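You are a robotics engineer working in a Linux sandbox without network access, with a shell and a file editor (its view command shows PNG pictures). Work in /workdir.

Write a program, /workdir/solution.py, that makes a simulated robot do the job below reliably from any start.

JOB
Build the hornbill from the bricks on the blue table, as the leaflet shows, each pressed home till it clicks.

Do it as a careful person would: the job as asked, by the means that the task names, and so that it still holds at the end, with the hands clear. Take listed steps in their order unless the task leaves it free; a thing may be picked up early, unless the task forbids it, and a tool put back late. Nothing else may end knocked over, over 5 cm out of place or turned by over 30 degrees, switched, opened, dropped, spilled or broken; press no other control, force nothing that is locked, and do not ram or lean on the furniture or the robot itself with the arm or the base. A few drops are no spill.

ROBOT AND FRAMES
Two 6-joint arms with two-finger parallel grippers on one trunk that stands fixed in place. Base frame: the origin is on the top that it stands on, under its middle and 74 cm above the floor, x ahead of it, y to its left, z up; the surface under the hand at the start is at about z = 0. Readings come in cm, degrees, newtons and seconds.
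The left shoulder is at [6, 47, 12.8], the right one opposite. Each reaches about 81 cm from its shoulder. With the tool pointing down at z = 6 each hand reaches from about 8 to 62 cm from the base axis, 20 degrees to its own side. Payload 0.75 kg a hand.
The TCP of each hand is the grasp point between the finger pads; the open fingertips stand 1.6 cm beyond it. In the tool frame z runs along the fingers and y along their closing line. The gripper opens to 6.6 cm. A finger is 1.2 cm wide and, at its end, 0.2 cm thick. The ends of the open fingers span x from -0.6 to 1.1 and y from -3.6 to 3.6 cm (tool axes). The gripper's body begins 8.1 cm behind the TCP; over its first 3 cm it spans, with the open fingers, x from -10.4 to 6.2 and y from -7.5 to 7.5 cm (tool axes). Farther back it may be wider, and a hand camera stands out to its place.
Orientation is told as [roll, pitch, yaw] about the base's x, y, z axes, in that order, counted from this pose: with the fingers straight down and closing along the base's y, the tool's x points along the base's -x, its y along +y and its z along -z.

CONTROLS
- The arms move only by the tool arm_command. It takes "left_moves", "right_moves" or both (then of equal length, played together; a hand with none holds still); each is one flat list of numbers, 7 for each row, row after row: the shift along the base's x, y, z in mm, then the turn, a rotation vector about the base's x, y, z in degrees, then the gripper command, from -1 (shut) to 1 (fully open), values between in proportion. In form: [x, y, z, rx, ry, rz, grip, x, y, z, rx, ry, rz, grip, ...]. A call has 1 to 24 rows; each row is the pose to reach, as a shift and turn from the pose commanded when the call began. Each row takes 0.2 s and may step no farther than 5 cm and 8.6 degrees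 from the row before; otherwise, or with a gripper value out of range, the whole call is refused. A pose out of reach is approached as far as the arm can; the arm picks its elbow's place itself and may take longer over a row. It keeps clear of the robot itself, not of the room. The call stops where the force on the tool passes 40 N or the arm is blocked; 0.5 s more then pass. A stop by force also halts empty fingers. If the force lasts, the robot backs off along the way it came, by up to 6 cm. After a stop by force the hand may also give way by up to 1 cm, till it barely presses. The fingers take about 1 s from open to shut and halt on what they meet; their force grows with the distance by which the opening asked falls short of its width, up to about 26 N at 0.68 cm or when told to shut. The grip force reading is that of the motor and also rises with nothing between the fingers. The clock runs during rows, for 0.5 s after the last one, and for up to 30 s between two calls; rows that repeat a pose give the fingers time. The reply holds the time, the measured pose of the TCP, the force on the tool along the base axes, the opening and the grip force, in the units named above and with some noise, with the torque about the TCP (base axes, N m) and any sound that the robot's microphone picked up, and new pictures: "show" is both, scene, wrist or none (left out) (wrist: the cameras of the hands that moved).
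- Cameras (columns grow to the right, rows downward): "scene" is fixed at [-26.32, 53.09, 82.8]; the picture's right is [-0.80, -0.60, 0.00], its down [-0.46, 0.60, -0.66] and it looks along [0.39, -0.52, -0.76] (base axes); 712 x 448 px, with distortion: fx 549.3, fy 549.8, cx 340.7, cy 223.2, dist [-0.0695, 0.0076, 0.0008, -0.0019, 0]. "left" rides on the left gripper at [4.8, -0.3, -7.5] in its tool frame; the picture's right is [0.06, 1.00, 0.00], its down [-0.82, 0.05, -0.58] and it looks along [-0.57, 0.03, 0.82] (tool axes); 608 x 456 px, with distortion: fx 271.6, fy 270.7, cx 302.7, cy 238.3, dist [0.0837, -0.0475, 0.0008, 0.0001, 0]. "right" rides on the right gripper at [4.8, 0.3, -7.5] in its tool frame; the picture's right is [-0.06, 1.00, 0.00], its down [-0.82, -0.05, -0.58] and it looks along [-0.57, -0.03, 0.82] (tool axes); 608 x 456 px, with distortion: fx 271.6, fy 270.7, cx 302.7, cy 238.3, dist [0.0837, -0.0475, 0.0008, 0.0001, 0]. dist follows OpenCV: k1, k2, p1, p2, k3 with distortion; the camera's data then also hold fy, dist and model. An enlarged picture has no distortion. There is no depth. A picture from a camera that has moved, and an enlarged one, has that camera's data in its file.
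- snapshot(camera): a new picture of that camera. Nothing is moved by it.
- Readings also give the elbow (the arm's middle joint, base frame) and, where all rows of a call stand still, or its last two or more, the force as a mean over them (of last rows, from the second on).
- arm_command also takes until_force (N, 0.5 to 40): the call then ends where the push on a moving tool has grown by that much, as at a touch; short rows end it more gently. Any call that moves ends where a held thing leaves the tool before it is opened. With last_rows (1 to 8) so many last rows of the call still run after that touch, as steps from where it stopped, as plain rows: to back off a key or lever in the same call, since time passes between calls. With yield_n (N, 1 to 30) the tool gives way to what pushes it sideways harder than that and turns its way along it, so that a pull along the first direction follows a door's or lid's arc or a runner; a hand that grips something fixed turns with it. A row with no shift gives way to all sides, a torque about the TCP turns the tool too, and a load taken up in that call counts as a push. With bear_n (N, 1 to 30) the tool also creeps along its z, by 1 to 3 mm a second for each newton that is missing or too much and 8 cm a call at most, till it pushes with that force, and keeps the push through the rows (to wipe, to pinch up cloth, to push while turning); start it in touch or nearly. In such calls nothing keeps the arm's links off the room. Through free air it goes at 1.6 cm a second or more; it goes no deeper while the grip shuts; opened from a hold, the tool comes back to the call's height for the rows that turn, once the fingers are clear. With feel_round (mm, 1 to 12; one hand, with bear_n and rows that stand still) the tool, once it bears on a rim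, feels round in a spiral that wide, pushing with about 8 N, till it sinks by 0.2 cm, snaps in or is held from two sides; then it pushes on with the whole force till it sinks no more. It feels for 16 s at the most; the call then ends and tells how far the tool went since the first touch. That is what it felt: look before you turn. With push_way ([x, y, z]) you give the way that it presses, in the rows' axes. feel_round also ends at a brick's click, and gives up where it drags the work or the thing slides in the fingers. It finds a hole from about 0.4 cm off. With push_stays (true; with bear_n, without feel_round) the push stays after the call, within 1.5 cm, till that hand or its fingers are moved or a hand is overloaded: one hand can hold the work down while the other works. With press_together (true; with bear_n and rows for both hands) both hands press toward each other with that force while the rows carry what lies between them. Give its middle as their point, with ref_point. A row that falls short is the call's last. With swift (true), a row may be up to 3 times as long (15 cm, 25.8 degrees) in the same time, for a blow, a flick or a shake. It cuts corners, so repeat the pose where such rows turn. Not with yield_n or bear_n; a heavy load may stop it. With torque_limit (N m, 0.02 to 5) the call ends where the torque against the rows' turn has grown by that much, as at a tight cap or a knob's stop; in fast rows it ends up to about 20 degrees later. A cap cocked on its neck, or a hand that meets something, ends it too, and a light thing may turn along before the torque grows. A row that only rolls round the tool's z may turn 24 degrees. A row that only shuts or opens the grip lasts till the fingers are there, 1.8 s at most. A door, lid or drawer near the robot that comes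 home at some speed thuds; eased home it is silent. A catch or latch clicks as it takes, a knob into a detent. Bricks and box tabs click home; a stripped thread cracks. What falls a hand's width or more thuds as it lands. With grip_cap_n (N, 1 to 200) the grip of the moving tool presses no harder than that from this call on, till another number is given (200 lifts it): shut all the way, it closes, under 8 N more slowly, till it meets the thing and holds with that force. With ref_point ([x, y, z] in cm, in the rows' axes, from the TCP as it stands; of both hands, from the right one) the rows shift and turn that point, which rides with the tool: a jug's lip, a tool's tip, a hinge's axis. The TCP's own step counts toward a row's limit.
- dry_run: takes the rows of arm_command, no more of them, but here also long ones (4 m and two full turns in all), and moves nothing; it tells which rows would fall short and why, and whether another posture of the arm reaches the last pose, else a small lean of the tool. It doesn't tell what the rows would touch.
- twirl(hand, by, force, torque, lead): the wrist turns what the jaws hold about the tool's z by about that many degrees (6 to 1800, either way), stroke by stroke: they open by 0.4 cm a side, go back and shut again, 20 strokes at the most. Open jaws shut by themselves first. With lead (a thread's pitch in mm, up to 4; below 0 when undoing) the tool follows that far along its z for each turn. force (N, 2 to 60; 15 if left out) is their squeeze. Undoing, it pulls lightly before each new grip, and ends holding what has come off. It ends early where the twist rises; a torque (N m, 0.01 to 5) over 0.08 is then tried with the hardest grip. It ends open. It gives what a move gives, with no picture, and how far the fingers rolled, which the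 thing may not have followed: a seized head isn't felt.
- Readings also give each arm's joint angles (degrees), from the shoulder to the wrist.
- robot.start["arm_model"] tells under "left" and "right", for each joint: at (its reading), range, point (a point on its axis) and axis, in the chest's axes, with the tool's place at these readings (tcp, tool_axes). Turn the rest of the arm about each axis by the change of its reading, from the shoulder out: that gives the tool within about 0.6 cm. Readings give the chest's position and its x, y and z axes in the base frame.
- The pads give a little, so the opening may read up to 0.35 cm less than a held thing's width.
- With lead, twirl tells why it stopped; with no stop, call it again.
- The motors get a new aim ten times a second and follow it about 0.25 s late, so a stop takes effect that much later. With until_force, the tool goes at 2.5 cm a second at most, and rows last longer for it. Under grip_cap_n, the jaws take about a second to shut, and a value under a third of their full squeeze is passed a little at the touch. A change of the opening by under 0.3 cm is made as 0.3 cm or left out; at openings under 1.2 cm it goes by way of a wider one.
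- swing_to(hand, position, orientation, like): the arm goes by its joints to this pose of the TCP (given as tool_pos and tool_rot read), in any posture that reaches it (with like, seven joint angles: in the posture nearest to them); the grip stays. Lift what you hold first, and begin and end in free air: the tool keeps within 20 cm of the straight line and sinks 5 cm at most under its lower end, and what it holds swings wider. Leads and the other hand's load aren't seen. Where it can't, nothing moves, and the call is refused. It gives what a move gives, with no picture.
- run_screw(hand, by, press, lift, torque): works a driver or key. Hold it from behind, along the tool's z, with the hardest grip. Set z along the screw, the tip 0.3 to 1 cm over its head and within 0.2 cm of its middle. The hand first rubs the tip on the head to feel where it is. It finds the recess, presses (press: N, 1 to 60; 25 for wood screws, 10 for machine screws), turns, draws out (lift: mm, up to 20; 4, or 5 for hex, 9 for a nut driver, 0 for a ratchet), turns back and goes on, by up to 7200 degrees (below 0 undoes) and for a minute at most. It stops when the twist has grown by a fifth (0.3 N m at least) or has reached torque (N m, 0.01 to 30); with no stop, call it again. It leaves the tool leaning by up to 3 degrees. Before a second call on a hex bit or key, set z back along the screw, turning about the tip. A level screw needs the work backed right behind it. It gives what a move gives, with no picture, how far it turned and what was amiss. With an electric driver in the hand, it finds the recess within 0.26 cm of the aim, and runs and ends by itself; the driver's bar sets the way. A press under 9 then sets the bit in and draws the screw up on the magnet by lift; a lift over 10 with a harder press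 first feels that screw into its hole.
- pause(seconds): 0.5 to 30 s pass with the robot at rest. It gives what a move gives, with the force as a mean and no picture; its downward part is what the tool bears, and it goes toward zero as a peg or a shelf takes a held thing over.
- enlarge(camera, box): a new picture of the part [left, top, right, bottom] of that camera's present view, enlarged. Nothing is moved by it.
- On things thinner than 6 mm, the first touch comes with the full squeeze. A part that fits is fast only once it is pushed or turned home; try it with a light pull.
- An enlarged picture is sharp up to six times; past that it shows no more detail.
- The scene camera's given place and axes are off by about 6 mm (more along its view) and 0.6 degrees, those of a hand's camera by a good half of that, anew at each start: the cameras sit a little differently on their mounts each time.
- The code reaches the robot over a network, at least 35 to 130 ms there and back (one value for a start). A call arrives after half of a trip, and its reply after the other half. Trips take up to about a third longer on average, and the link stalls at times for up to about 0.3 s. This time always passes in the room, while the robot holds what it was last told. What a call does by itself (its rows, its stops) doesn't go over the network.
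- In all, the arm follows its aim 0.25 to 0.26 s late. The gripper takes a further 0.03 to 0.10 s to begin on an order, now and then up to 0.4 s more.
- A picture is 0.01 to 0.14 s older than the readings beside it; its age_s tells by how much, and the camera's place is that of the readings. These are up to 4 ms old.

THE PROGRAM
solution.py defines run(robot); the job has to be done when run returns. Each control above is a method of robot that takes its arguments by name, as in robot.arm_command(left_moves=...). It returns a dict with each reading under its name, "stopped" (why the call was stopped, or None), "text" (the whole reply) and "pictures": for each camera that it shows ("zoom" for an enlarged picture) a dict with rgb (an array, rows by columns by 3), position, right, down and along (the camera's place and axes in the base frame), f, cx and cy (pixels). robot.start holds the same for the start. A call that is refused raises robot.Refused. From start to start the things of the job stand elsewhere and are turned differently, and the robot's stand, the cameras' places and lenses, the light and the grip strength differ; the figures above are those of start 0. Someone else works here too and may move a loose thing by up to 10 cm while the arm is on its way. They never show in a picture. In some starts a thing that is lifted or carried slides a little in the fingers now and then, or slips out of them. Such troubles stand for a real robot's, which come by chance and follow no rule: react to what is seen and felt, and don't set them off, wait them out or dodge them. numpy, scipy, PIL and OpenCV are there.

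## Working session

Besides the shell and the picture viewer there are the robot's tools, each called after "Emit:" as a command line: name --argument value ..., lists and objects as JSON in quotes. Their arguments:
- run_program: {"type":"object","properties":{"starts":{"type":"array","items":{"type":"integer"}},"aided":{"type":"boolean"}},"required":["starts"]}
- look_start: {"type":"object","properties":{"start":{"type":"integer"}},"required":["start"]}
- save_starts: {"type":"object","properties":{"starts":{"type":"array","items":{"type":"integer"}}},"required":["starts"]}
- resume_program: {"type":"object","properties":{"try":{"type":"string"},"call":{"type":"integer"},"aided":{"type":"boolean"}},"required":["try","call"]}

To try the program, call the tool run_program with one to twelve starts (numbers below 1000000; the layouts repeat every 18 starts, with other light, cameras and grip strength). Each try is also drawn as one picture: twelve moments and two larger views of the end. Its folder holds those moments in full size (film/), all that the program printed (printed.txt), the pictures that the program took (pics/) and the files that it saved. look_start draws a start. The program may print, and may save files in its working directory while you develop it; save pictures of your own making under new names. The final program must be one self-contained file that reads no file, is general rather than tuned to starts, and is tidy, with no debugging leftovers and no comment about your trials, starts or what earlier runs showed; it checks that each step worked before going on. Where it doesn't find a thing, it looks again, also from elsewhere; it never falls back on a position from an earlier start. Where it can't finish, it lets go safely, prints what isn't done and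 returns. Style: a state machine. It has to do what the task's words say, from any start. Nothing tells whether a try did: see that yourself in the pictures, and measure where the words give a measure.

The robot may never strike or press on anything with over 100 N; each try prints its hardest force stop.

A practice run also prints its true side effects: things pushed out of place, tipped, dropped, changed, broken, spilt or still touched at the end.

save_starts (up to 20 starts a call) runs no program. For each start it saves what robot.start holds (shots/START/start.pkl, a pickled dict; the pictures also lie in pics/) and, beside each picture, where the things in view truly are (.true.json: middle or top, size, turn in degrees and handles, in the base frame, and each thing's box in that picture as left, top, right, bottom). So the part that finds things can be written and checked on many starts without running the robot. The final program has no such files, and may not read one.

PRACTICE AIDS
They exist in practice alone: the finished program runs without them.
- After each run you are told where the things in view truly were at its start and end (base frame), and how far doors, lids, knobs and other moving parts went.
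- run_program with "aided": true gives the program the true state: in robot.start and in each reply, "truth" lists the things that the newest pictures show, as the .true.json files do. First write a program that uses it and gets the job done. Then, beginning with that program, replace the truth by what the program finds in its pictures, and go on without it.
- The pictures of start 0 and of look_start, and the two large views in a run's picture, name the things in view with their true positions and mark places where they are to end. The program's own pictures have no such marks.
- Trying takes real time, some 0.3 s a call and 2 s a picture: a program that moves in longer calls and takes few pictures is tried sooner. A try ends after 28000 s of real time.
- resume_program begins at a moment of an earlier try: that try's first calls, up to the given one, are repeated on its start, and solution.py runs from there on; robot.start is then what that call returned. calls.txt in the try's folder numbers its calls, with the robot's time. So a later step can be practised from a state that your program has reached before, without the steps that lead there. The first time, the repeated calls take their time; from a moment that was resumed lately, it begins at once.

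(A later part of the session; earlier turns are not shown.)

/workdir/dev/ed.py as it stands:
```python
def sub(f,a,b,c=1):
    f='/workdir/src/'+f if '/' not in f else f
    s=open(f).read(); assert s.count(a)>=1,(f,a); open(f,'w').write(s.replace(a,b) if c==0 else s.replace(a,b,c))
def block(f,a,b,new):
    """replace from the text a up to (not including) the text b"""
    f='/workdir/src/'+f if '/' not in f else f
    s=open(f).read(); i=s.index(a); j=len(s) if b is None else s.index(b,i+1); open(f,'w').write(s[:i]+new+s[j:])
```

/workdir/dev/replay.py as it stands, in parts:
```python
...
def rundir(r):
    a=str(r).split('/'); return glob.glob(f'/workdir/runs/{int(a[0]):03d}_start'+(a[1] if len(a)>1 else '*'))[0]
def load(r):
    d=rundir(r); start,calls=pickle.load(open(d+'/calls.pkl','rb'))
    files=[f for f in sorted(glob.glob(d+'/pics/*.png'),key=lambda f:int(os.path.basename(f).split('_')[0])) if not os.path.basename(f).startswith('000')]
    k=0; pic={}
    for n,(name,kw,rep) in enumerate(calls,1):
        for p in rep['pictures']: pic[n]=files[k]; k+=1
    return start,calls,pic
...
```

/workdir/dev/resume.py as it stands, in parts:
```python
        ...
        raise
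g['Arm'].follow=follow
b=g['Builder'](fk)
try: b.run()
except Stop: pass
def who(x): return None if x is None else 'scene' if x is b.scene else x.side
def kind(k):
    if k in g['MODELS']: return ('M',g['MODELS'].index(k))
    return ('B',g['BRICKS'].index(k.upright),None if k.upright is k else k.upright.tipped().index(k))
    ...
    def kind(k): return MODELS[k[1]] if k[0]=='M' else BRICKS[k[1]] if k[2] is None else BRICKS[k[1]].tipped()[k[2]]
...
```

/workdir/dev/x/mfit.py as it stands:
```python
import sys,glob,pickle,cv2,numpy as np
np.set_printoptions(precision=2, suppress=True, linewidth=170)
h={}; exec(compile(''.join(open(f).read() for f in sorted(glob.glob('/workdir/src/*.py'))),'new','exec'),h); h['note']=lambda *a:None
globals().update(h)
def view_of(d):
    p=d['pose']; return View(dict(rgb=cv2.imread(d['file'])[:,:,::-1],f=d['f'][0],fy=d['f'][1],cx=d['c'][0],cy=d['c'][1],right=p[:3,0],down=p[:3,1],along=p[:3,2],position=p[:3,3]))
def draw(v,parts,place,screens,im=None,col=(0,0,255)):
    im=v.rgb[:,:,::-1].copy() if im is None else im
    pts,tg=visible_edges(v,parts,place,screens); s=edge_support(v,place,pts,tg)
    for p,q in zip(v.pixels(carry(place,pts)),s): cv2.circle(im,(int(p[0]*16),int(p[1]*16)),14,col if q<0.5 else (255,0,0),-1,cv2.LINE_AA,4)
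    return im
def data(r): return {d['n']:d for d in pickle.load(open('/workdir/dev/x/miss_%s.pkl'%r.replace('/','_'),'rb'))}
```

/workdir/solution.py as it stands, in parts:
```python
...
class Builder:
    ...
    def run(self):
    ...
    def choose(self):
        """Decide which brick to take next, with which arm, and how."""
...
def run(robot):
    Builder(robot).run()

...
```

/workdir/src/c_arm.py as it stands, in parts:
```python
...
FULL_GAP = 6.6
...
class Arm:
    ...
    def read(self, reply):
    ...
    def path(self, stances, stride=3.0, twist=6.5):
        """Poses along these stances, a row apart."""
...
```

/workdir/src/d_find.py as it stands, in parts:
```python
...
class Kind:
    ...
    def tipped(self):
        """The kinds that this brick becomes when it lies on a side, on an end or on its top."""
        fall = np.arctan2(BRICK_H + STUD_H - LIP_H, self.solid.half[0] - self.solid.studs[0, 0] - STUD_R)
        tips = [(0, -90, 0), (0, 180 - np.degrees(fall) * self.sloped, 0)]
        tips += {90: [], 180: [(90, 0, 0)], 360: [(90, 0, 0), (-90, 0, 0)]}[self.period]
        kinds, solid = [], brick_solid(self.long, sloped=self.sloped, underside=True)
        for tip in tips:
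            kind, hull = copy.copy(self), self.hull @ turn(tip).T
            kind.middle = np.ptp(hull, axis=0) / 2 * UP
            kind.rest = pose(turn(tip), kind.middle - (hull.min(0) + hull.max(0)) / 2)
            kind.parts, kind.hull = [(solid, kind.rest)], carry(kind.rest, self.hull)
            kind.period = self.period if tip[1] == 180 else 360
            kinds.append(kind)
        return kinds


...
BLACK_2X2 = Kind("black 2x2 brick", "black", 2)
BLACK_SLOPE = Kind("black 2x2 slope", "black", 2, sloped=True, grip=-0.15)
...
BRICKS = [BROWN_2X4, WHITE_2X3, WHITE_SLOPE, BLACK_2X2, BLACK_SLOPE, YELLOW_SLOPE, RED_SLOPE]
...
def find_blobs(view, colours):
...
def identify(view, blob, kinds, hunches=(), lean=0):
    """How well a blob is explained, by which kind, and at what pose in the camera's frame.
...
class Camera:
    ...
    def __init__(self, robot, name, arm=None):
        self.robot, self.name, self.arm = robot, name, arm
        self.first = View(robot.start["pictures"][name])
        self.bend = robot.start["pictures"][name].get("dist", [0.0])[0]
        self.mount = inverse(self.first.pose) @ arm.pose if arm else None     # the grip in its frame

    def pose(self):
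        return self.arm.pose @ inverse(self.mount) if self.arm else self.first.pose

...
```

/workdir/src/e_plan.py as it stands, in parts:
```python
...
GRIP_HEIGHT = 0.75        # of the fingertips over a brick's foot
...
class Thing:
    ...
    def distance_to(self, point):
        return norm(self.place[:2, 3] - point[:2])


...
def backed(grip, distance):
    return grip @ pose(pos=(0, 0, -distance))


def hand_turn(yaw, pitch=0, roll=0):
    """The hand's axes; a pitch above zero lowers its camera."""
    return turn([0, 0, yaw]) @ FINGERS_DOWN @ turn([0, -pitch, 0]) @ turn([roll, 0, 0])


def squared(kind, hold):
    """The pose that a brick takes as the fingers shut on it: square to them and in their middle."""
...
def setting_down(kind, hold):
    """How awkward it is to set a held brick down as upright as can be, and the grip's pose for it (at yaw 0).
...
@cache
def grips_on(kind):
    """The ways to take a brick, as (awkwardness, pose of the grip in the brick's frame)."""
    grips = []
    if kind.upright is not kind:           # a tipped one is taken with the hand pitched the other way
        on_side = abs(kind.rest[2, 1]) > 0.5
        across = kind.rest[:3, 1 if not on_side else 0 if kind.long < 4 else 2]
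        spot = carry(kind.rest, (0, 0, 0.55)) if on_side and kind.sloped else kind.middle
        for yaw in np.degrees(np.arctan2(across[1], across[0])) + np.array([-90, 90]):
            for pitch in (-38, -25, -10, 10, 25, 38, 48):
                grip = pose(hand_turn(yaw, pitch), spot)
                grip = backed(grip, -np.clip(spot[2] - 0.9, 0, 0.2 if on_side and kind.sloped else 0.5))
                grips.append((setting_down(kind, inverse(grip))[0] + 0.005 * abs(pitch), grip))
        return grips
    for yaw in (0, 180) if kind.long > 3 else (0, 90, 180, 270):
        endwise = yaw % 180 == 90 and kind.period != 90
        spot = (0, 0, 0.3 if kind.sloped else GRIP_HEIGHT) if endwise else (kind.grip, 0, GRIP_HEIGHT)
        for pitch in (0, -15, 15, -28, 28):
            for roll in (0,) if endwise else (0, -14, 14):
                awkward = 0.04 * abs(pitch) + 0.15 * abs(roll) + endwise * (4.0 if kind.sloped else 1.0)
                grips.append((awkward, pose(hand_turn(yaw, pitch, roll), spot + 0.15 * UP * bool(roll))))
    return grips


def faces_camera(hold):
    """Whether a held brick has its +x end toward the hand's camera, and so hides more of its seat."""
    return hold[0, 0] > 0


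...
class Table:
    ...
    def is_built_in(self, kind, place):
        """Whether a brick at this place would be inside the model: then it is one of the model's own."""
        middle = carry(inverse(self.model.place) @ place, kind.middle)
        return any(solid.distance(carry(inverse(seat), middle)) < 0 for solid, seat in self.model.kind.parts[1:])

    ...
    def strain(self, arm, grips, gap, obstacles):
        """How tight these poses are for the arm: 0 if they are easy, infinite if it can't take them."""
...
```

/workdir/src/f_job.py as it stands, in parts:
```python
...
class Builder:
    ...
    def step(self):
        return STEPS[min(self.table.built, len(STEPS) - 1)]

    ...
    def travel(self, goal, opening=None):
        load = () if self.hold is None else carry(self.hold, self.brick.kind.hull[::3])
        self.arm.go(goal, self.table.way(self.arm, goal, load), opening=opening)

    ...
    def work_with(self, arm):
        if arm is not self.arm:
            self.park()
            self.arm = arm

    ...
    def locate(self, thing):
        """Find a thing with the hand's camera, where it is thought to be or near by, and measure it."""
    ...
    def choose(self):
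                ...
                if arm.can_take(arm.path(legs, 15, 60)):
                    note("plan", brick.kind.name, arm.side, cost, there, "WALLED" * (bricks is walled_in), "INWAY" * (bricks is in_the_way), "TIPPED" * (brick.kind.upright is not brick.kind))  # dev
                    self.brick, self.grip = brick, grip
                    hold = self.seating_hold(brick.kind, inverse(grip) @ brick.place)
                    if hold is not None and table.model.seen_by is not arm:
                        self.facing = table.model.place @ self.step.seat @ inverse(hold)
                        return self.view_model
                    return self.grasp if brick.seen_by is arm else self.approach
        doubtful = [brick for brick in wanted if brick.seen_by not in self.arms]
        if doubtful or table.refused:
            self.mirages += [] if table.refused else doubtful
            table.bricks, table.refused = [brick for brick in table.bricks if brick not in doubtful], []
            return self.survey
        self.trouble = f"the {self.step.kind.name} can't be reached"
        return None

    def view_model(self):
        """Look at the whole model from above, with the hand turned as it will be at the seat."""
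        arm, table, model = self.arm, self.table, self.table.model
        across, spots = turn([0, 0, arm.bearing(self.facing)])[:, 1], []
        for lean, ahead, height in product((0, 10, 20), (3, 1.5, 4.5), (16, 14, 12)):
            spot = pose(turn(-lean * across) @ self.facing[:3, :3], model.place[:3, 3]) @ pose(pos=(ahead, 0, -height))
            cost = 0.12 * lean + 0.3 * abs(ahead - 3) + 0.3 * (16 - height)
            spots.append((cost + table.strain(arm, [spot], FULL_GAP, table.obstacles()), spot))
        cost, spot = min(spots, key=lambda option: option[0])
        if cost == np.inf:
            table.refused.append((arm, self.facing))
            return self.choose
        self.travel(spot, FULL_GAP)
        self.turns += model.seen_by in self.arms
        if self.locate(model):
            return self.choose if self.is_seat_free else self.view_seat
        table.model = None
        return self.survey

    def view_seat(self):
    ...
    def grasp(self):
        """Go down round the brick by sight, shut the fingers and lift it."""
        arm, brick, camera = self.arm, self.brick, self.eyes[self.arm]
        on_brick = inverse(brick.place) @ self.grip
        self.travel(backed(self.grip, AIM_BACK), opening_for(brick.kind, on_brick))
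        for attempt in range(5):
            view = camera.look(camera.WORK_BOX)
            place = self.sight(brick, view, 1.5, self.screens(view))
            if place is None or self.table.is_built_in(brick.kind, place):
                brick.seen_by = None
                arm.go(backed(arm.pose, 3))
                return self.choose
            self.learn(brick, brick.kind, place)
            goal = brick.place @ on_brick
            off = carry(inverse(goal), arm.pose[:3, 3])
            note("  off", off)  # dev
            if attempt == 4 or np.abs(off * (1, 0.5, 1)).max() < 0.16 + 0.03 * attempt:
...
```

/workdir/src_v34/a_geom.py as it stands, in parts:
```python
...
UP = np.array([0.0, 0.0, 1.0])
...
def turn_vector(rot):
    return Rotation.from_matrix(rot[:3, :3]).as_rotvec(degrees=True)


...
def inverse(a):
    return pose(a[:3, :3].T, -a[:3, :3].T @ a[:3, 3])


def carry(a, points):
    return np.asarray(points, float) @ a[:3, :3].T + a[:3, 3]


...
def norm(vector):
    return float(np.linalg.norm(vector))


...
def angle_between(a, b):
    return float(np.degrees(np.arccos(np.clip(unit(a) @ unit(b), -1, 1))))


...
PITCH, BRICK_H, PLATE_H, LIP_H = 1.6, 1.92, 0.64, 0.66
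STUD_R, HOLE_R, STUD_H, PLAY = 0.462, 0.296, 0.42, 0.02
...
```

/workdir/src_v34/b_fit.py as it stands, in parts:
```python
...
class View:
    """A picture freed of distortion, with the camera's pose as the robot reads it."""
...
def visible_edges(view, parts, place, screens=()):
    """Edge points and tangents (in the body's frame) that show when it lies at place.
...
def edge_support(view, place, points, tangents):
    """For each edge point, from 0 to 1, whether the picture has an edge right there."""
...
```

```bash
cd /workdir && awk '$1>=332 && $1<=345' runs/037_start129/log.txt | cut -c1-170; echo ...; awk '$1>=596 && $1<=645' runs/037_start129/log.txt | cut -c1-170; echo; echo == 141; awk '$1>=434 && $1<=480' runs/037_start141/log.txt | cut -c1-170
```

```text
 332   sight 0.87 [-0.06 0.19 -0.04 0.12 -0.22 0.14]
 332   HOME 0.88 [-0.21 0.02 -0.08] [-0.25 -0.22 0.19] True
 332 state choose left 5
 343 state survey left 5
...
 599 seen right black 2x2 slope [0.00 0.00 0.00] 0.18 [40.01 -19.10 -3.09] 3.49 2.39
 600 seen right red 2x2 slope [0.00 0.00 0.00] 0.20 [40.27 -22.55 -3.03] -176.71 6.55
 600 state choose right 5
 603 plan black 2x2 brick left 0.93 [-89.28 36.11 0.75 148.14 0.00 0.00]   
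 603 state approach left 5
 607 seen left black 2x2 brick [0.00 0.00 0.00] 0.77 [6.73 9.38 -0.07] 58.93 0.22
 607 learn black 2x2 brick [0.25 -1.51 0.07] lean [1.79 1.05 0.00] -0.18
 607 state choose left 5
 607 state survey left 5
 612 seen scene white 2x2 slope [0.00 0.00 0.00] 0.09 [17.03 41.30 0.14] -11.63 2.53
 613 seen scene black 2x2 brick [0.00 0.00 0.00] 0.88 [6.65 9.39 0.12] 58.86 0.84
 614 seen scene black 2x2 slope [0.00 0.00 0.00] 0.24 [44.55 -28.89 -0.74] -44.56 4.93
 615 seen scene black 2x2 slope [0.00 0.00 0.00] 0.15 [22.22 42.93 0.48] -126.90 0.13
 616 seen scene black 2x2 slope [0.00 0.00 0.00] 0.09 [-1.78 2.01 0.36] -90.12 2.19
 617 seen scene black 2x2 slope [0.00 0.00 0.00] 0.12 [40.44 51.85 0.82] -162.76 1.12
 618 seen scene black 2x2 brick [0.00 0.00 0.00] 0.14 [36.54 30.10 0.43] -6.31 3.32
 620 seen scene red 2x2 slope [0.00 0.00 0.00] 0.20 [43.49 -30.28 0.47] -46.86 0.16
 620 state choose left 5
 621 plan black 2x2 brick left 1.20 [-88.94 37.62 0.75 147.80 0.00 0.00]   
 621 state approach left 5
 625 seen left black 2x2 brick [0.00 0.00 0.00] 0.84 [6.76 9.34 -0.01] 58.80 0.72
 625 learn black 2x2 brick [-0.06 0.00 -0.06] lean [1.09 1.19 0.00] -0.17
 625 state choose left 5
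 625 state survey left 5
 630 seen scene white 2x2 slope [0.00 0.00 0.00] 0.08 [17.39 40.96 -0.17] 1.40 1.29
 631 seen scene black 2x2 brick [0.00 0.00 0.00] 0.88 [6.60 9.39 0.11] 58.87 0.85
 632 seen scene black 2x2 slope [0.00 0.00 0.00] 0.24 [43.42 -27.86 -0.02] 6.91 5.92
 633 seen scene black 2x2 slope [0.00 0.00 0.00] 0.14 [22.16 43.28 -0.41] -121.39 0.81
 634 seen scene black 2x2 slope [0.00 0.00 0.00] 0.09 [-1.39 1.72 0.09] -77.40 4.32
 635 seen scene black 2x2 slope [0.00 0.00 0.00] 0.12 [39.63 52.03 1.19] -165.84 0.32
 636 seen scene black 2x2 slope [0.00 0.00 0.00] 0.17 [36.39 30.16 -0.27] -97.37 2.34
 637 seen scene red 2x2 slope [0.00 0.00 0.00] 0.19 [43.19 -29.58 -0.31] 61.54 0.75
 637 state choose left 5
 638 plan black 2x2 brick left 1.22 [-89.03 37.62 0.75 147.89 -12.84 7.76]   
 638 state approach left 5
 642 seen left black 2x2 brick [0.00 0.00 0.00] 0.78 [6.92 9.22 0.17] 59.45 1.02
 642 learn black 2x2 brick [0.16 -0.05 0.59] lean [0.35 1.89 0.00] -0.33
 642 state choose left 5
 642 state survey left 5

== 141
 435 FAKE 6 [0.06 0.23 2.07] [0.73 -0.03 -0.19]
 436 HALT fake slip: the held thing left the tool
 436 state dropped left 6
 438 state view_model left 6
 441 seen left green base plate [0.00 0.00 0.00] 0.76 [29.70 5.41 -0.19] 76.72 0.40
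 441 learn green base plate [-0.24 -0.04 -0.08] lean [0.89 -3.73 0.00] 0.06
 441 state view_seat left 6
 442   ON SEAT 0.72 [-0.13 0.60 -17.87] [0.48 0.63 0.02]
 442 state tamp left 6
 447   push 30 [-1.00 1.40 17.30] -1.22 
 448   push 35 [-1.10 3.10 22.20] -1.21 
 449   push 38 [-0.10 1.70 27.30] -1.21 
 450   push 50 [-5.20 8.00 35.40] -1.19 
 454 state inspect left 6
 455   sight 0.72 [0.31 -0.02 0.04 0.30 0.40 0.11]
 455   HOME 0.33 [-0.13 0.60 -17.87] [0.48 0.63 0.02] False
 457   sight 0.69 [0.32 -0.08 0.00 0.08 0.25 -0.08]
 457   row 0.54
 457   HOME 0.27 [-0.13 0.60 -17.87] [0.48 0.63 0.02] False
 457 state dropped left 6
 459 state view_model left 6
 462 seen left green base plate [0.00 0.00 0.00] 0.78 [29.63 5.32 -0.04] 76.73 0.13
 462 learn green base plate [0.00 -0.05 0.01] lean [0.77 -3.68 0.00] 0.10
 462 state view_seat left 6
 463   ON SEAT 0.44 [4.59 6.29 -4.80] [9.95 7.12 16.13]
 463 state look_round left 6
 465 seen left black 2x2 brick [0.00 0.00 0.00] 0.19 [43.69 -37.59 0.17] -7.48 3.35
 466 seen left black 2x2 slope [0.00 0.00 0.00] 0.37 [2.17 5.22 -0.08] -133.43 0.06
 467 seen left black 2x2 slope [0.00 138.78 0.00] 0.68 [43.98 6.43 0.83] 156.10 10.55
 469 seen left red 2x2 slope [0.00 0.00 0.00] 0.19 [43.84 -46.05 -1.69] -154.60 0.62
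 469 state choose left 6
 470 plan black 2x2 slope left 4.79 [-46.59 56.46 0.94 22.69 -10.13 -22.86]   TIPPED
 470 state approach left 6
 473 seen left black 2x2 slope [0.00 0.00 0.00] 0.24 [44.09 7.85 -0.21] 64.35 2.11
 475 seen left black 2x2 slope [0.00 0.00 0.00] 0.27 [44.66 7.50 0.81] -23.57 1.83
 476   sight 0.98 [-0.26 1.56 0.73 4.22 4.84 0.35]
 476 learn black 2x2 slope [-0.26 1.56 0.35] lean [0.77 -3.68 0.00] 0.10
 476 state choose left 6
 476 state survey left 6
```

```bash
cd /workdir && python - <<'E'
import sys; sys.path.insert(0,'dev')
from replay import *
s,calls,pic=load('37/129')
for n in range(333,345):
    nm,kw,rep=calls[n-1]
    print(n,nm,rep['text'][:420].replace('\n',' | ') if nm=='dry_run' else '')
E
grep -h 'seen scene black' runs/037_start129/log.txt | head -6 | cut -c1-120;  grep -h 'plan black 2x2 slope' runs/030_start111/log.txt runs/0[12]?_start3/log.txt | cut -c1-120
```

```text
333 dry_run left hand would fall short: row 6 (row 6: the arm would meet the robot's body; short by 6.1 cm and 0.0 degrees; no clear posture reaches the last pose from here)
334 dry_run left hand would fall short: row 9 (row 9: the arm would meet the robot's body; short by 3.5 cm and 0.0 degrees; no clear posture reaches the last pose from here)
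335 dry_run left hand would fall short: row 6 (row 6: the arm would meet the robot's body; short by 3.3 cm and 0.0 degrees; no clear posture reaches the last pose from here)
336 dry_run left hand would fall short: row 6, 9 (row 6: the arm would meet the robot's body; short by 0.5 cm and 5.0 degrees; no clear posture reaches the last pose from here)
337 dry_run left hand would fall short: row 6 (row 6: the arm would meet the robot's body; short by 4.2 cm and 0.0 degrees; no clear posture reaches the last pose from here)
338 dry_run left hand would fall short: row 9 (row 9: the arm would meet the robot's body; short by 4.5 cm and 0.0 degrees; no clear posture reaches the last pose from here)
339 dry_run left hand would fall short: row 6 (row 6: the arm would meet the robot's body; short by 2.2 cm and 0.0 degrees; no clear posture reaches the last pose from here)
340 dry_run left hand would fall short: row 9 (row 9: the arm would meet the robot's body; short by 4.7 cm and 0.0 degrees; no clear posture reaches the last pose from here)
341 dry_run left hand would fall short: row 5, 6 (row 5: joint 6 at its end (1 is at the shoulder); short by 6.4 cm and 0.0 degrees; no clear posture reaches the last pose from here)
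342 dry_run left hand would fall short: row 8 (row 8: the arm would meet the robot's body; short by 6.0 cm and 0.0 degrees; no clear posture reaches the last pose from here)
343 dry_run left hand would fall short: row 5, 6 (row 5: joint 6 at its end (1 is at the shoulder); short by 8.2 cm and 0.0 degrees; no clear posture reaches the last pose from here)
344 dry_run every row is in reach
  14 seen scene black 2x2 brick [0.00 0.00 0.00] 0.88 [7.75 9.60 0.11] 58.86 0.88
  15 seen scene black 2x2 slope [0.00 0.00 0.00] 0.80 [34.96 16.75 0.11] -146.86 0.72
  16 seen scene black 2x2 brick [0.00 0.00 0.00] 0.87 [4.05 -27.03 0.16] 52.02 0.46
  17 seen scene black 2x2 slope [0.00 0.00 0.00] 0.22 [44.12 -27.25 -0.09] 46.72 2.13
  18 seen scene black 2x2 slope [0.00 0.00 0.00] 0.85 [5.36 34.57 0.35] 54.53 0.60
  19 seen scene black 2x2 slope [0.00 0.00 0.00] 0.17 [22.49 43.12 0.26] -128.26 2.64
 287 plan black 2x2 slope left 1.28 [-46.45 40.40 0.75 -100.04 0.00 0.00]   
 292 plan black 2x2 slope left 0.98 [-46.45 40.40 0.75 -100.04 0.00 0.00]   
 296 plan black 2x2 slope left 0.51 [-47.63 41.59 0.75 -99.37 0.00 0.00]   
 388 plan black 2x2 slope left 5.94 [-96.59 13.42 0.75 -28.63 12.25 -8.65]   
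 393 plan black 2x2 slope left 5.31 [-99.21 13.12 0.75 -26.39 22.77 -16.30]   
 413 plan black 2x2 slope left 0.50 [-81.42 24.82 0.75 121.53 0.00 0.00]   
 417 plan black 2x2 slope left 0.50 [-81.42 24.82 0.75 121.53 0.00 0.00]   
 422 plan black 2x2 slope left 0.00 [-81.19 25.13 0.75 120.77 0.00 0.00]   
 427 plan black 2x2 slope left 1.00 [-81.19 25.13 0.75 120.77 0.00 0.00]   
 432 plan black 2x2 slope left 0.00 [-68.11 25.22 0.75 106.10 0.00 0.00]   
 271 plan black 2x2 slope left 0.82 [-41.99 40.08 0.75 -104.68 0.00 0.00]   
 276 plan black 2x2 slope left 0.52 [-41.99 40.08 0.75 -104.68 0.00 0.00]   
 280 plan black 2x2 slope left 0.99 [-47.60 41.55 0.75 -99.40 0.00 0.00]   
 475 plan black 2x2 slope left 9.68 [-71.55 37.21 0.30 19.68 0.00 0.00]   
 193 plan black 2x2 slope left 0.93 [-42.29 40.19 0.75 -104.39 0.00 0.00]   
 198 plan black 2x2 slope left 0.63 [-42.29 40.19 0.75 -104.39 0.00 0.00]   
 202 plan black 2x2 slope left 1.02 [-47.58 41.59 0.75 -99.45 0.00 0.00]   
 258 plan black 2x2 slope left 5.89 [-97.26 13.07 0.75 -28.38 22.76 -16.32]   
 263 plan black 2x2 slope left 5.35 [-98.49 13.06 0.75 -26.77 22.86 -16.16]   
 281 plan black 2x2 slope left 0.50 [-77.86 31.08 0.75 98.08 0.00 0.00]   
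 286 plan black 2x2 slope left 0.00 [-77.77 31.39 0.75 97.74 -0.00 -0.00]   
```

```bash
cd /workdir && grep 'yellow' runs/037_start138/log.txt | awk '$1>=579' | awk '{for(i=1;i<=NF;i++) if($i ~ /\]$/){s=$(i+1);break}} s>0.4 || $2!="seen"' | cut -c1-140 | head -20; echo; awk '$1>=793' runs/037_start140/log.txt | grep 'red\|state\|HALT' | cut -c1-140 | tail -22; python - <<'E'
import sys; sys.path.insert(0,'dev')
from replay import *
s,calls,pic=load('37/140')
import collections,re
print(collections.Counter(re.sub(r'[\d.]+','#',rep['text'])[:110] for nm,kw,rep in calls[-60:] if nm=='dry_run').most_common(5))
E
python dev/replay.py 37/141 v/a.png 4 400 465 467 473 474 475 476
```

```text
 588 seen left yellow 2x3 slope [-90.00 0.00 0.00] 0.79 [10.51 34.59 -0.03] -60.55 0.91
 609 seen scene yellow 2x3 slope [90.00 0.00 0.00] 0.79 [9.42 33.52 0.37] -79.41 2.14
 637 seen scene yellow 2x3 slope [90.00 0.00 0.00] 0.79 [9.37 33.58 0.49] -79.45 2.11
 666 seen scene yellow 2x3 slope [90.00 0.00 0.00] 0.79 [9.41 33.53 0.39] -79.40 2.12
 743 seen scene yellow 2x3 slope [90.00 0.00 0.00] 0.79 [9.44 33.50 0.32] -79.46 2.06
 778 seen scene yellow 2x3 slope [90.00 0.00 0.00] 0.79 [9.39 33.54 0.42] -79.40 2.08
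 801 seen scene yellow 2x3 slope [90.00 0.00 0.00] 0.79 [9.39 33.55 0.42] -79.43 2.10
 822 seen scene yellow 2x3 slope [90.00 0.00 0.00] 0.80 [9.35 33.60 0.53] -79.51 2.22

 793 HALT fake slip: the held thing left the tool
 793 state dropped left 8
 795 state view_model left 8
 798 state view_seat left 8
 799 state look_round left 8
 801 state survey left 8
 812 seen scene red 2x2 slope [0.00 138.78 0.00] 0.83 [9.23 3.51 0.13] -62.73 0.97
 812 state choose left 8
 812 state survey left 8
 838 seen left red 2x2 slope [0.00 0.00 0.00] 0.16 [58.30 -13.51 0.21] 42.43 1.12
 877 seen right red 2x2 slope [0.00 0.00 0.00] 0.20 [57.03 -5.94 -0.18] 115.98 5.50
 948 seen left red 2x2 slope [0.00 0.00 0.00] 0.18 [55.53 -11.80 -0.14] 38.56 3.35
 949 seen left red 2x2 slope [0.00 138.78 0.00] 0.93 [9.82 2.20 -0.44] -59.22 0.49
 949 state choose left 8
 954 plan red 2x2 slope left 5.45 [-84.77 44.66 0.94 25.54 21.48 12.79]   TIPPED
 954 state approach left 8
 958 seen left red 2x2 slope [0.00 138.78 0.00] 0.85 [9.04 3.49 -0.09] -57.89 1.42
 958 learn red 2x2 slope [-1.11 1.11 1.33] lean [4.58 1.88 0.00] -0.28
 958 state choose left 8
[('every row is in reach', 9), ("right hand would fall short: row # (row #: the arm would meet the robot's body; short by # cm and # degrees; n", 1)]
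```

View /workdir/v/a.png

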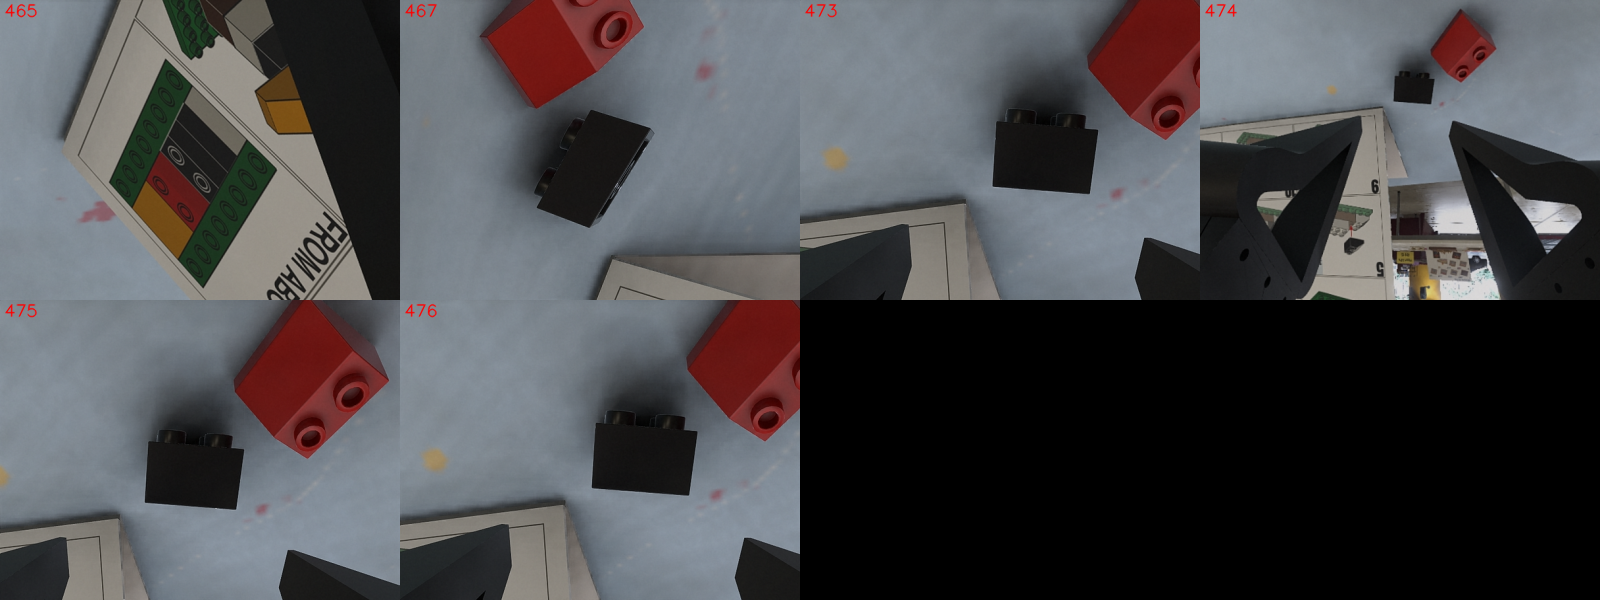

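```bash
cd /workdir && sed -n '/^def identify/,/^def find_leaflet/p' src/d_find.py; cat > /tmp/t.py <<'E'
import sys,pickle; sys.path.insert(0,'/workdir/dev')
from replay import load
exec(open('/workdir/dev/x/mfit.py').read())
s,calls,pic=load('37/141')
for n in (467,473,475):
    p=dict(calls[n-1][2]['pictures']['zoom']); p['rgb']=cv2.imread(pic[n])[:,:,::-1]; v=View(p)
    for b in find_blobs(v,['black']):
        if norm(b.point[:2]-(43.5,6.5))>4: continue
        print(n,b.point,b.whole)
        for k in (BLACK_2X2,BLACK_SLOPE):
            for t in k.tipped():
                sc,kk,pl=identify(v,b,[t]); pts,tg=visible_edges(v,t.parts,pl)
                print('  ',k.name,turn_vector(t.rest),round(sc,2),'support',edge_support(v,pl,pts,tg).mean().round(2),len(pts),(v.pose@pl)[:3,3],round(angle_between((v.pose@pl)[:3,2],UP),1))
E
OMP_NUM_THREADS=1 python /tmp/t.py
```

```text
def identify(view, blob, kinds, hunches=(), lean=0):
    """How well a blob is explained, by which kind, and at what pose in the camera's frame.

    hunches lists (kind, pose) to be tried besides what the blob's outline suggests. With lean, the
    thing is taken to be propped up by about so many degrees.
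    """
    def judged(kind, place, support):
        fit = overlap(blob.mask, colour_shape(view, kind, place)) * share_explained(view, blob, kind, place)
        return support * fit ** 0.5 * min(1.0, share_in_view(view, kind, place) / 0.4), kind, place

    def tilted(kind, place, tilt):
        return place @ pose(pos=kind.middle) @ pose(tilt) @ pose(pos=-kind.middle)

    guesses = sorted((guess for kind in kinds for guess in guesses_for(view, blob, kind)), key=lambda g: -g[0])
    tilts = [turn(lean * turn([0, 0, way])[0]) for way in range(0, 360, 45 if lean else 360)]
    results, slack = [], 3 + lean / 2
    for (_, kind, place), tilt in product(guesses[:5 + 2 * len(kinds)], tilts):
        reach = np.geomspace(max(3.0, 0.35 * view.f[0] / place[2, 3]), 2.0, 6)
        place, support = fit_edges(view, kind.parts, tilted(kind, place, tilt), (1.5, 1.5, 1.5, slack, slack, 10), reach)
        results.append(judged(kind, place, support.mean()))
    results.sort(key=lambda result: -result[0])
    if results[0][0] < 0.78:
        for kind, place in [*hunches, *(result[1:] for result in results[:3])]:
            level = tilted(kind, place, turn_onto(UP, view.pose[2, :3] @ place[:3, :3]))
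            for start, free in ((place, slack), (level, 1)):
                support, found = track(view, kind.parts, start, 0.4 * kind.radius, (1.5, 1.5, 1.5, free, free, 6))
                results.append(judged(kind, found, support))
    return max(results, key=lambda result: result[0])


def find_leaflet(view):
467 [42.97  7.53  1.  ] True
   black 2x2 brick [  0. -90.   0.] 0.37 support 0.41 253 [43.03  7.36 -1.21] 2.7
   black 2x2 brick [  0. 180.   0.] 0.35 support 0.42 264 [42.68  7.7  -0.92] 4.3
   black 2x2 slope [  0. -90.   0.] 0.31 support 0.41 208 [43.1   7.37 -0.69] 0.6
   black 2x2 slope [  0.   138.78   0.  ] 0.43 support 0.54 186 [43.44  7.34 -0.63] 7.9
   black 2x2 slope [90.  0.  0.] 0.36 support 0.42 218 [42.62  7.41 -1.32] 3.2
   black 2x2 slope [-90.   0.   0.] 0.36 support 0.46 238 [42.87  7.65 -1.57] 3.0
473 [43.22  8.76  1.  ] True
   black 2x2 brick [  0. -90.   0.] 0.3 support 0.36 277 [44.06  8.5  -1.2 ] 4.9
   black 2x2 brick [  0. 180.   0.] 0.3 support 0.37 263 [43.52  8.71 -0.76] 3.0
   black 2x2 slope [  0. -90.   0.] 0.34 support 0.43 234 [43.77  8.59 -0.55] 2.7
   black 2x2 slope [  0.   138.78   0.  ] 0.74 support 0.97 181 [44.35  8.31 -0.09] 10.5
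   black 2x2 slope [90.  0.  0.] 0.29 support 0.36 266 [44.36  8.37 -1.55] 6.4
   black 2x2 slope [-90.   0.   0.] 0.32 support 0.46 263 [41.77  8.9   2.11] 3.3
475 [43.24  8.75  1.  ] True
   black 2x2 brick [  0. -90.   0.] 0.31 support 0.44 279 [42.67  8.63  0.33] 3.1
   black 2x2 brick [  0. 180.   0.] 0.3 support 0.37 263 [43.62  8.66 -0.88] 2.0
   black 2x2 slope [  0. -90.   0.] 0.21 support 0.28 216 [43.37  8.29 -0.34] 0.3
   black 2x2 slope [  0.   138.78   0.  ] 0.74 support 0.96 181 [44.35  8.31 -0.09] 10.4
   black 2x2 slope [90.  0.  0.] 0.28 support 0.35 264 [44.48  8.33 -1.79] 1.7
   black 2x2 slope [-90.   0.   0.] 0.3 support 0.35 246 [42.96  8.91 -0.29] 2.2
```

```bash
cd /workdir && sed -n '/^def guesses_for/,/^def track/p' src/d_find.py; cat > /tmp/t.py <<'E'
import sys,pickle; sys.path.insert(0,'/workdir/dev')
from replay import load
exec(open('/workdir/dev/x/mfit.py').read())
s,calls,pic=load('37/141'); ims=[]
for n in (467,473):
    p=dict(calls[n-1][2]['pictures']['zoom']); p['rgb']=cv2.imread(pic[n])[:,:,::-1]; v=View(p)
    b=[b for b in find_blobs(v,['black']) if norm(b.point[:2]-(43.5,6.5))<4][0]
    br=(255*(v.rgb[:,:,::-1]/255.)**0.45).astype(np.uint8)
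    ims.append(br.copy())
    for t,lean in ((BLACK_2X2.tipped()[0],22),(BLACK_SLOPE.tipped()[1],0)):
        sc,kk,pl=identify(v,b,[t],lean=lean); print(n,t.name,sc,(v.pose@pl)[:3,3],angle_between((v.pose@pl)[:3,2],UP))
        ims.append(draw(v,t.parts,pl,(),br.copy()))
ims=[i[90:390,150:480] for i in ims]
cv2.imwrite('/workdir/v/a.png',cv2.resize(np.vstack([np.hstack(ims[:3]),np.hstack(ims[3:])]),None,fx=1.3,fy=1.3))
E
OMP_NUM_THREADS=1 python /tmp/t.py
```

```text
def guesses_for(view, blob, kind):
    """The yaws, as poses in the camera's frame, at which this kind covers the blob best."""
    to_camera, ring = inverse(view.pose), []
    middle, spot = on_table(view, middle_of(blob.mask), 1.0), blob.point
    for yaw in range(0, kind.period, 10):
        for _ in range(2):
            shape = colour_shape(view, kind, to_camera @ flat_pose(*spot[:2], yaw))
            spot = spot + middle - on_table(view, middle_of(shape), 1.0) if shape.any() else blob.point
        place = to_camera @ flat_pose(*spot[:2], yaw)
        ring.append((overlap(blob.mask, colour_shape(view, kind, place)), kind, place))
    return [guess for k, guess in enumerate(ring) if guess[0] >= max(ring[k - 1][0], ring[(k + 1) % len(ring)][0])]


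def track(view, parts, place, width, slack=(0.6, 0.6, 0.6, 2, 2, 4), screens=()):
467 black 2x2 brick 0.5876642379204274 [44.14  6.55 -1.13] 34.5028751122705
467 black 2x2 slope 0.4291030957494379 [43.44  7.34 -0.63] 7.865161414404974
473 black 2x2 brick 0.3763160929533544 [44.58  8.76 -0.62] 20.632069068223675
473 black 2x2 slope 0.7419719857571329 [44.35  8.31 -0.09] 10.511239575250853
```

View /workdir/v/a.png

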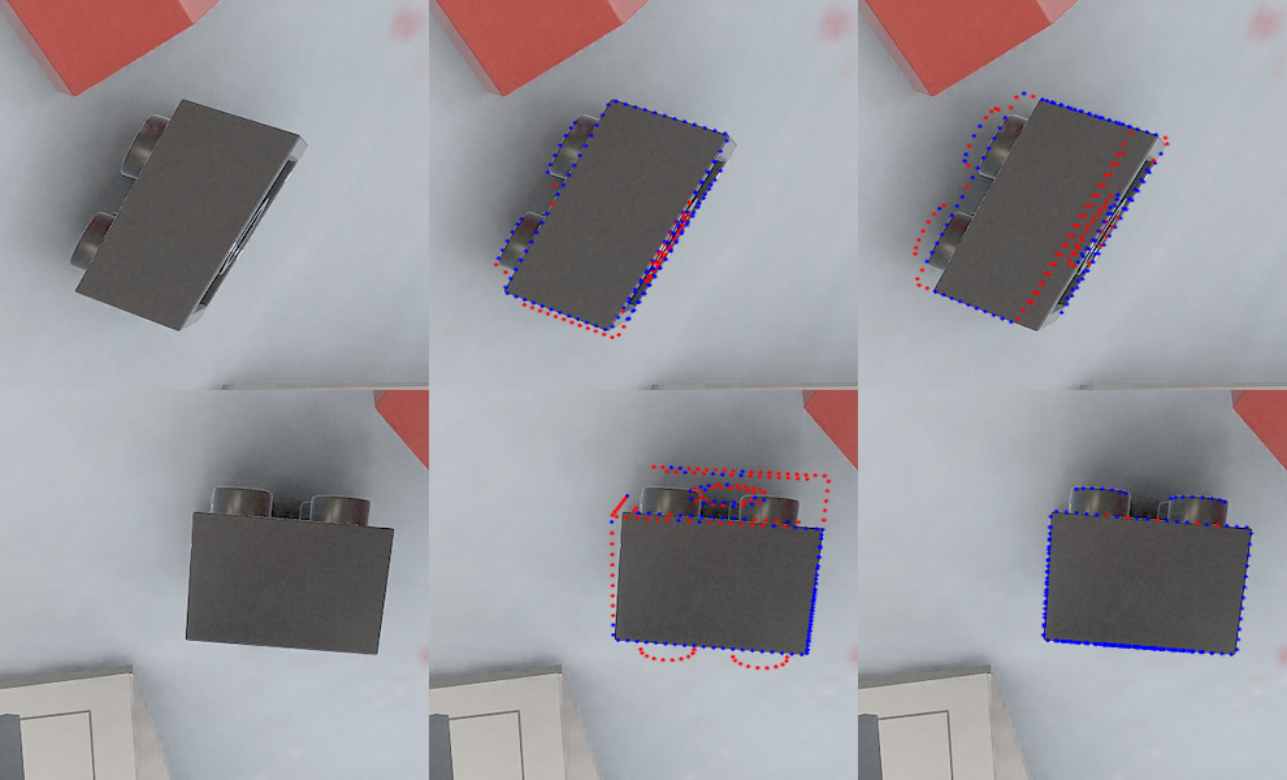

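```bash
cd /workdir && python - <<'E'
import sys; sys.path.insert(0,'dev')
from ed import *
f='f_job.py'
block('d_find.py','''        """The kinds that this brick becomes''','''        kinds, solid = []''','''        """The kinds that this brick becomes when it lies on an end, on a side, on its top or on its studs' rims."""
        slope_down = 180 - np.degrees(np.arctan2(BRICK_H + STUD_H - LIP_H, (self.long - 0.5) * PITCH - PLAY - STUD_R))
        on_rims = 180 - np.degrees(np.arctan2(STUD_H, PITCH / 2 - PLAY - STUD_R))
        tips = [(0, -90, 0)] + {90: [(0, 180, 0), (0, -on_rims, 0)],
                                180: [(0, 180, 0), (90, 0, 0), (on_rims, 0, 0)],
                                360: [(0, slope_down, 0), (90, 0, 0), (-90, 0, 0)]}[self.period]
''')
block('e_plan.py','''@cache
def grips_on(kind):''','''def faces_camera''','''def grips_on_tipped(kind):
    """A tipped brick is best taken with the hand pitched the other way, so that it can be stood up."""
    grips, on_side = [], abs(kind.rest[2, 1]) > 0.5
    for axis, across in enumerate(kind.rest[:3, :3].T):
        if abs(across[2]) > 0.65 or (axis == 0 and (kind.long > 3 or (kind.sloped and not on_side))):
            continue
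        spot, deeper = kind.middle, 0.5
        if kind.sloped and axis != 1:      # only its foot and its row of studs give a hold
            spot, deeper = carry(kind.rest, (0, 0, 0.55) if axis == 0 else (kind.solid.studs[0, 0], 0, 1.17)), 0.2
        for side, pitch, roll in product((-90, 90), (-38, -25, -10, 10, 25, 38, 48), (0, -14, 14)):
            grip = pose(hand_turn(np.degrees(np.arctan2(across[1], across[0])) + side, pitch, roll), spot)
            grip = backed(grip, -np.clip(spot[2] - 0.9 - 0.02 * abs(roll), 0, deeper))
            righting = setting_down(kind, squared(kind, inverse(grip)))[0]
            grips.append((righting + 0.005 * abs(pitch) + 0.15 * abs(roll), grip))
    return grips


@cache
def grips_on(kind):
    """The ways to take a brick, as (awkwardness, pose of the grip in the brick's frame)."""
    if kind.upright is not kind:
        return grips_on_tipped(kind)
    grips = []
    for yaw in (0, 180) if kind.long > 3 else (0, 90, 180, 270):
        endwise = yaw % 180 == 90 and kind.period != 90
        spot = (0, 0, 0.3 if kind.sloped else GRIP_HEIGHT) if endwise else (kind.grip, 0, GRIP_HEIGHT)
        for pitch, roll in product((0, -15, 15, -28, 28, -40, 40), (0,) if endwise else (0, -14, 14)):
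            awkward = 0.04 * abs(pitch) + 1.5 * (abs(pitch) > 30) + 0.15 * abs(roll) + endwise * (4.0 if kind.sloped else 1.0)
            grips.append((awkward, pose(hand_turn(yaw, pitch, roll), spot + 0.15 * UP * bool(roll))))
    return grips


''')
sub('e_plan.py','''seat), middle)) < 0 for''','''seat), middle)) < 0.25 for''')
sub(f,'''            if place is None or self.table.is_built_in(brick.kind, place):''','''            if place is None or (self.table.model.seen_by is arm and self.table.is_built_in(brick.kind, place)):''')
block(f,'''        doubtful = [brick for brick in wanted''','''    def view_model(self):''','''        doubtful = [brick for brick in wanted if brick.seen_by not in self.arms]
        if doubtful:
            self.brick = doubtful[0]
            return self.view_brick
        if table.refused:
            table.refused = []
            return self.survey
        self.trouble = f"the {self.step.kind.name} can't be reached"
        return None

    def view_brick(self):
        """Take a close look at a brick for which there is no grip: it may lie otherwise than it seemed from afar."""
        table, brick, obstacles = self.table, self.brick, self.table.obstacles()
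        spots = [pose(hand_turn(yaw), brick.place[:3, 3]) @ pose(pos=(ahead, 0, -15))
                 for yaw, ahead in product(range(0, 360, 30), (3, 9))]
        cost, arm, spot = min(((table.strain(arm, [spot], FULL_GAP, obstacles) + 0.1 * brick.distance_to(arm.shoulder), arm, spot)
                               for arm, spot in product(self.arms, spots)), key=lambda option: option[0])
        if cost < np.inf:
            self.work_with(arm)
            self.travel(spot, FULL_GAP)
            if self.locate(brick):
                return self.choose
        table.bricks.remove(brick)
        self.mirages.append(brick)
        return self.survey

''')
E
python - <<'E'
exec(open('/workdir/dev/x/mfit.py').read())
import time
for k in BRICKS:
    t=time.time(); print(k.name,[(turn_vector(x.rest).round().tolist(),round(x.middle[2],2),len(grips_on(x)),round(min(a for a,_ in grips_on(x)),1)) for x in k.tipped()],round(time.time()-t,1))
E
OMP_NUM_THREADS=1 python dev/resume.py 37/129 332 dev/x/go.py
```

```text
brown 2x4 brick [([0.0, -90.0, 0.0], np.float64(3.18), 84, 0.2), ([0.0, 180.0, 0.0], np.float64(1.17), 42, np.float64(3.7)), ([90.0, 0.0, 0.0], np.float64(1.58), 42, 0.1), ([127.0, 0.0, 0.0], np.float64(1.84), 42, 0.1)] 1.2
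white 2x3 brick [([0.0, -90.0, 0.0], np.float64(2.38), 84, 0.2), ([0.0, 180.0, 0.0], np.float64(1.17), 84, np.float64(3.9)), ([90.0, 0.0, 0.0], np.float64(1.58), 84, 0.2), ([127.0, 0.0, 0.0], np.float64(1.84), 84, np.float64(1.0))] 1.9
white 2x2 slope [([0.0, -90.0, 0.0], np.float64(1.58), 84, 0.2), ([0.0, 139.0, 0.0], np.float64(1.29), 42, np.float64(1.7)), ([90.0, 0.0, 0.0], np.float64(1.58), 84, 0.2), ([-90.0, 0.0, 0.0], np.float64(1.58), 84, 0.2)] 1.7
black 2x2 brick [([0.0, -90.0, 0.0], np.float64(1.58), 84, 0.2), ([0.0, 180.0, 0.0], np.float64(1.17), 84, np.float64(4.1)), ([-0.0, -127.0, -0.0], np.float64(1.84), 84, np.float64(1.0))] 1.4
black 2x2 slope [([0.0, -90.0, 0.0], np.float64(1.58), 84, 0.2), ([0.0, 139.0, 0.0], np.float64(1.29), 42, np.float64(1.7)), ([90.0, 0.0, 0.0], np.float64(1.58), 84, 0.2), ([-90.0, 0.0, 0.0], np.float64(1.58), 84, 0.2)] 1.7
yellow 2x3 slope [([0.0, -90.0, 0.0], np.float64(2.38), 84, 0.2), ([0.0, 154.0, 0.0], np.float64(1.32), 42, np.float64(2.5)), ([90.0, 0.0, 0.0], np.float64(1.58), 84, 0.2), ([-90.0, 0.0, 0.0], np.float64(1.58), 84, 0.2)] 1.7
red 2x2 slope [([0.0, -90.0, 0.0], np.float64(1.58), 84, 0.2), ([0.0, 139.0, 0.0], np.float64(1.29), 42, np.float64(1.7)), ([90.0, 0.0, 0.0], np.float64(1.58), 84, 0.2), ([-90.0, 0.0, 0.0], np.float64(1.58), 84, 0.2)] 1.7Traceback (most recent call last):
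  File "/workdir/dev/resume.py", line 17, in <module>
    try: b.run()
         ~~~~~^^
  File "sol", line 1255, in run
  File "sol", line 1754, in fit_on
  File "sol", line 1474, in measure_miss
  File "sol", line 866, in look
  File "sol", line 860, in picture
  File "/workdir/dev/replay.py", line 22, in call
    assert nm==name,(s.n,nm,name)
           ^^^^^^^^
AssertionError: (263, 'arm_command', 'enlarge')
```

```bash
cd /workdir && python - <<'E'
s=open('dev/resume.py').read()
s=s.replace("g['Arm'].follow=follow\n","g['Arm'].follow=follow\nfull=open(rundir(r)+'/solution.py').read()\nif '# fake slips' in full: exec(full[full.index('SEED,K0='):],g)\n")
open('dev/resume.py','w').write(s)
E
cat > dev/x/go3.py <<'E'
def experiment(b):
    global STOP
    STOP=b.table.built+1; ch=b.choose
    b.choose=lambda: None if b.table.built==STOP else ch()
    b.choose.__name__='choose'; b.prepare=b.choose; b.run()
E
OMP_NUM_THREADS=1 python dev/resume.py 37/129 332 dev/x/go3.py
```

```text
ok 116601 built 5 arm left
```

Emit:
resume_program --try "037_start129" --call 332

```text
start 129: the program ran to its end; ended at 549 s after 117 calls; force stops 3, the hardest at 44 N; side effects: none; picture: runs/038_start129/film.png
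truly, at the start (base frame, cm): green base plate middle [19.3, 4.5, 0.5], turned 37.0 degrees; brown two-by-four brick middle [14.0, -22.7, 1.2], turned -155.0 degrees; white two-by-two sloped brick middle [8.4, -6.8, 1.2], turned -141.0 degrees; white two-by-three brick middle [24.7, -7.7, 1.2], turned 99.0 degrees; black two-by-two sloped brick middle [4.9, 34.1, 1.2], turned 54.0 degrees; black two-by-two brick middle [7.1, 9.4, 1.2], turned 59.0 degrees; black two-by-two sloped brick middle [34.1, 16.4, 1.2], turned -147.0 degrees; black two-by-two brick middle [3.5, -27.0, 1.2], turned 142.0 degrees; yellow two-by-three sloped brick middle [18.6, -32.3, 1.2], turned 48.0 degrees; red two-by-two sloped brick middle [-1.8, 11.7, 1.2], turned 72.0 degrees; leaflet middle [45.8, -10.6, 13.3], turned -86.0 degrees
truly, at the end (base frame, cm): green base plate middle [19.3, 5.1, 0.5], turned 37.0 degrees; brown two-by-four brick middle [19.3, 5.1, 1.8], turned -143.0 degrees; white two-by-two sloped brick middle [15.5, 2.2, 1.8], turned -143.0 degrees; white two-by-three brick middle [20.0, 5.6, 3.7], turned 37.0 degrees; black two-by-two sloped brick middle [18.0, 4.2, 5.7], turned -143.0 degrees; black two-by-two brick middle [7.1, 9.4, 1.2], turned 59.0 degrees; black two-by-two sloped brick middle [16.8, 3.2, 3.7], turned -143.0 degrees; black two-by-two brick middle [20.6, 6.1, 5.7], turned 127.0 degrees; yellow two-by-three sloped brick middle [18.6, -32.3, 1.2], turned 48.0 degrees; red two-by-two sloped brick middle [-1.8, 11.7, 1.2], turned 72.0 degrees
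Not done: None. Still to go on: black 2x2 brick, yellow 2x3 slope, red 2x2 slope
real 436 cpu 9 strokes 8 halts 0
```

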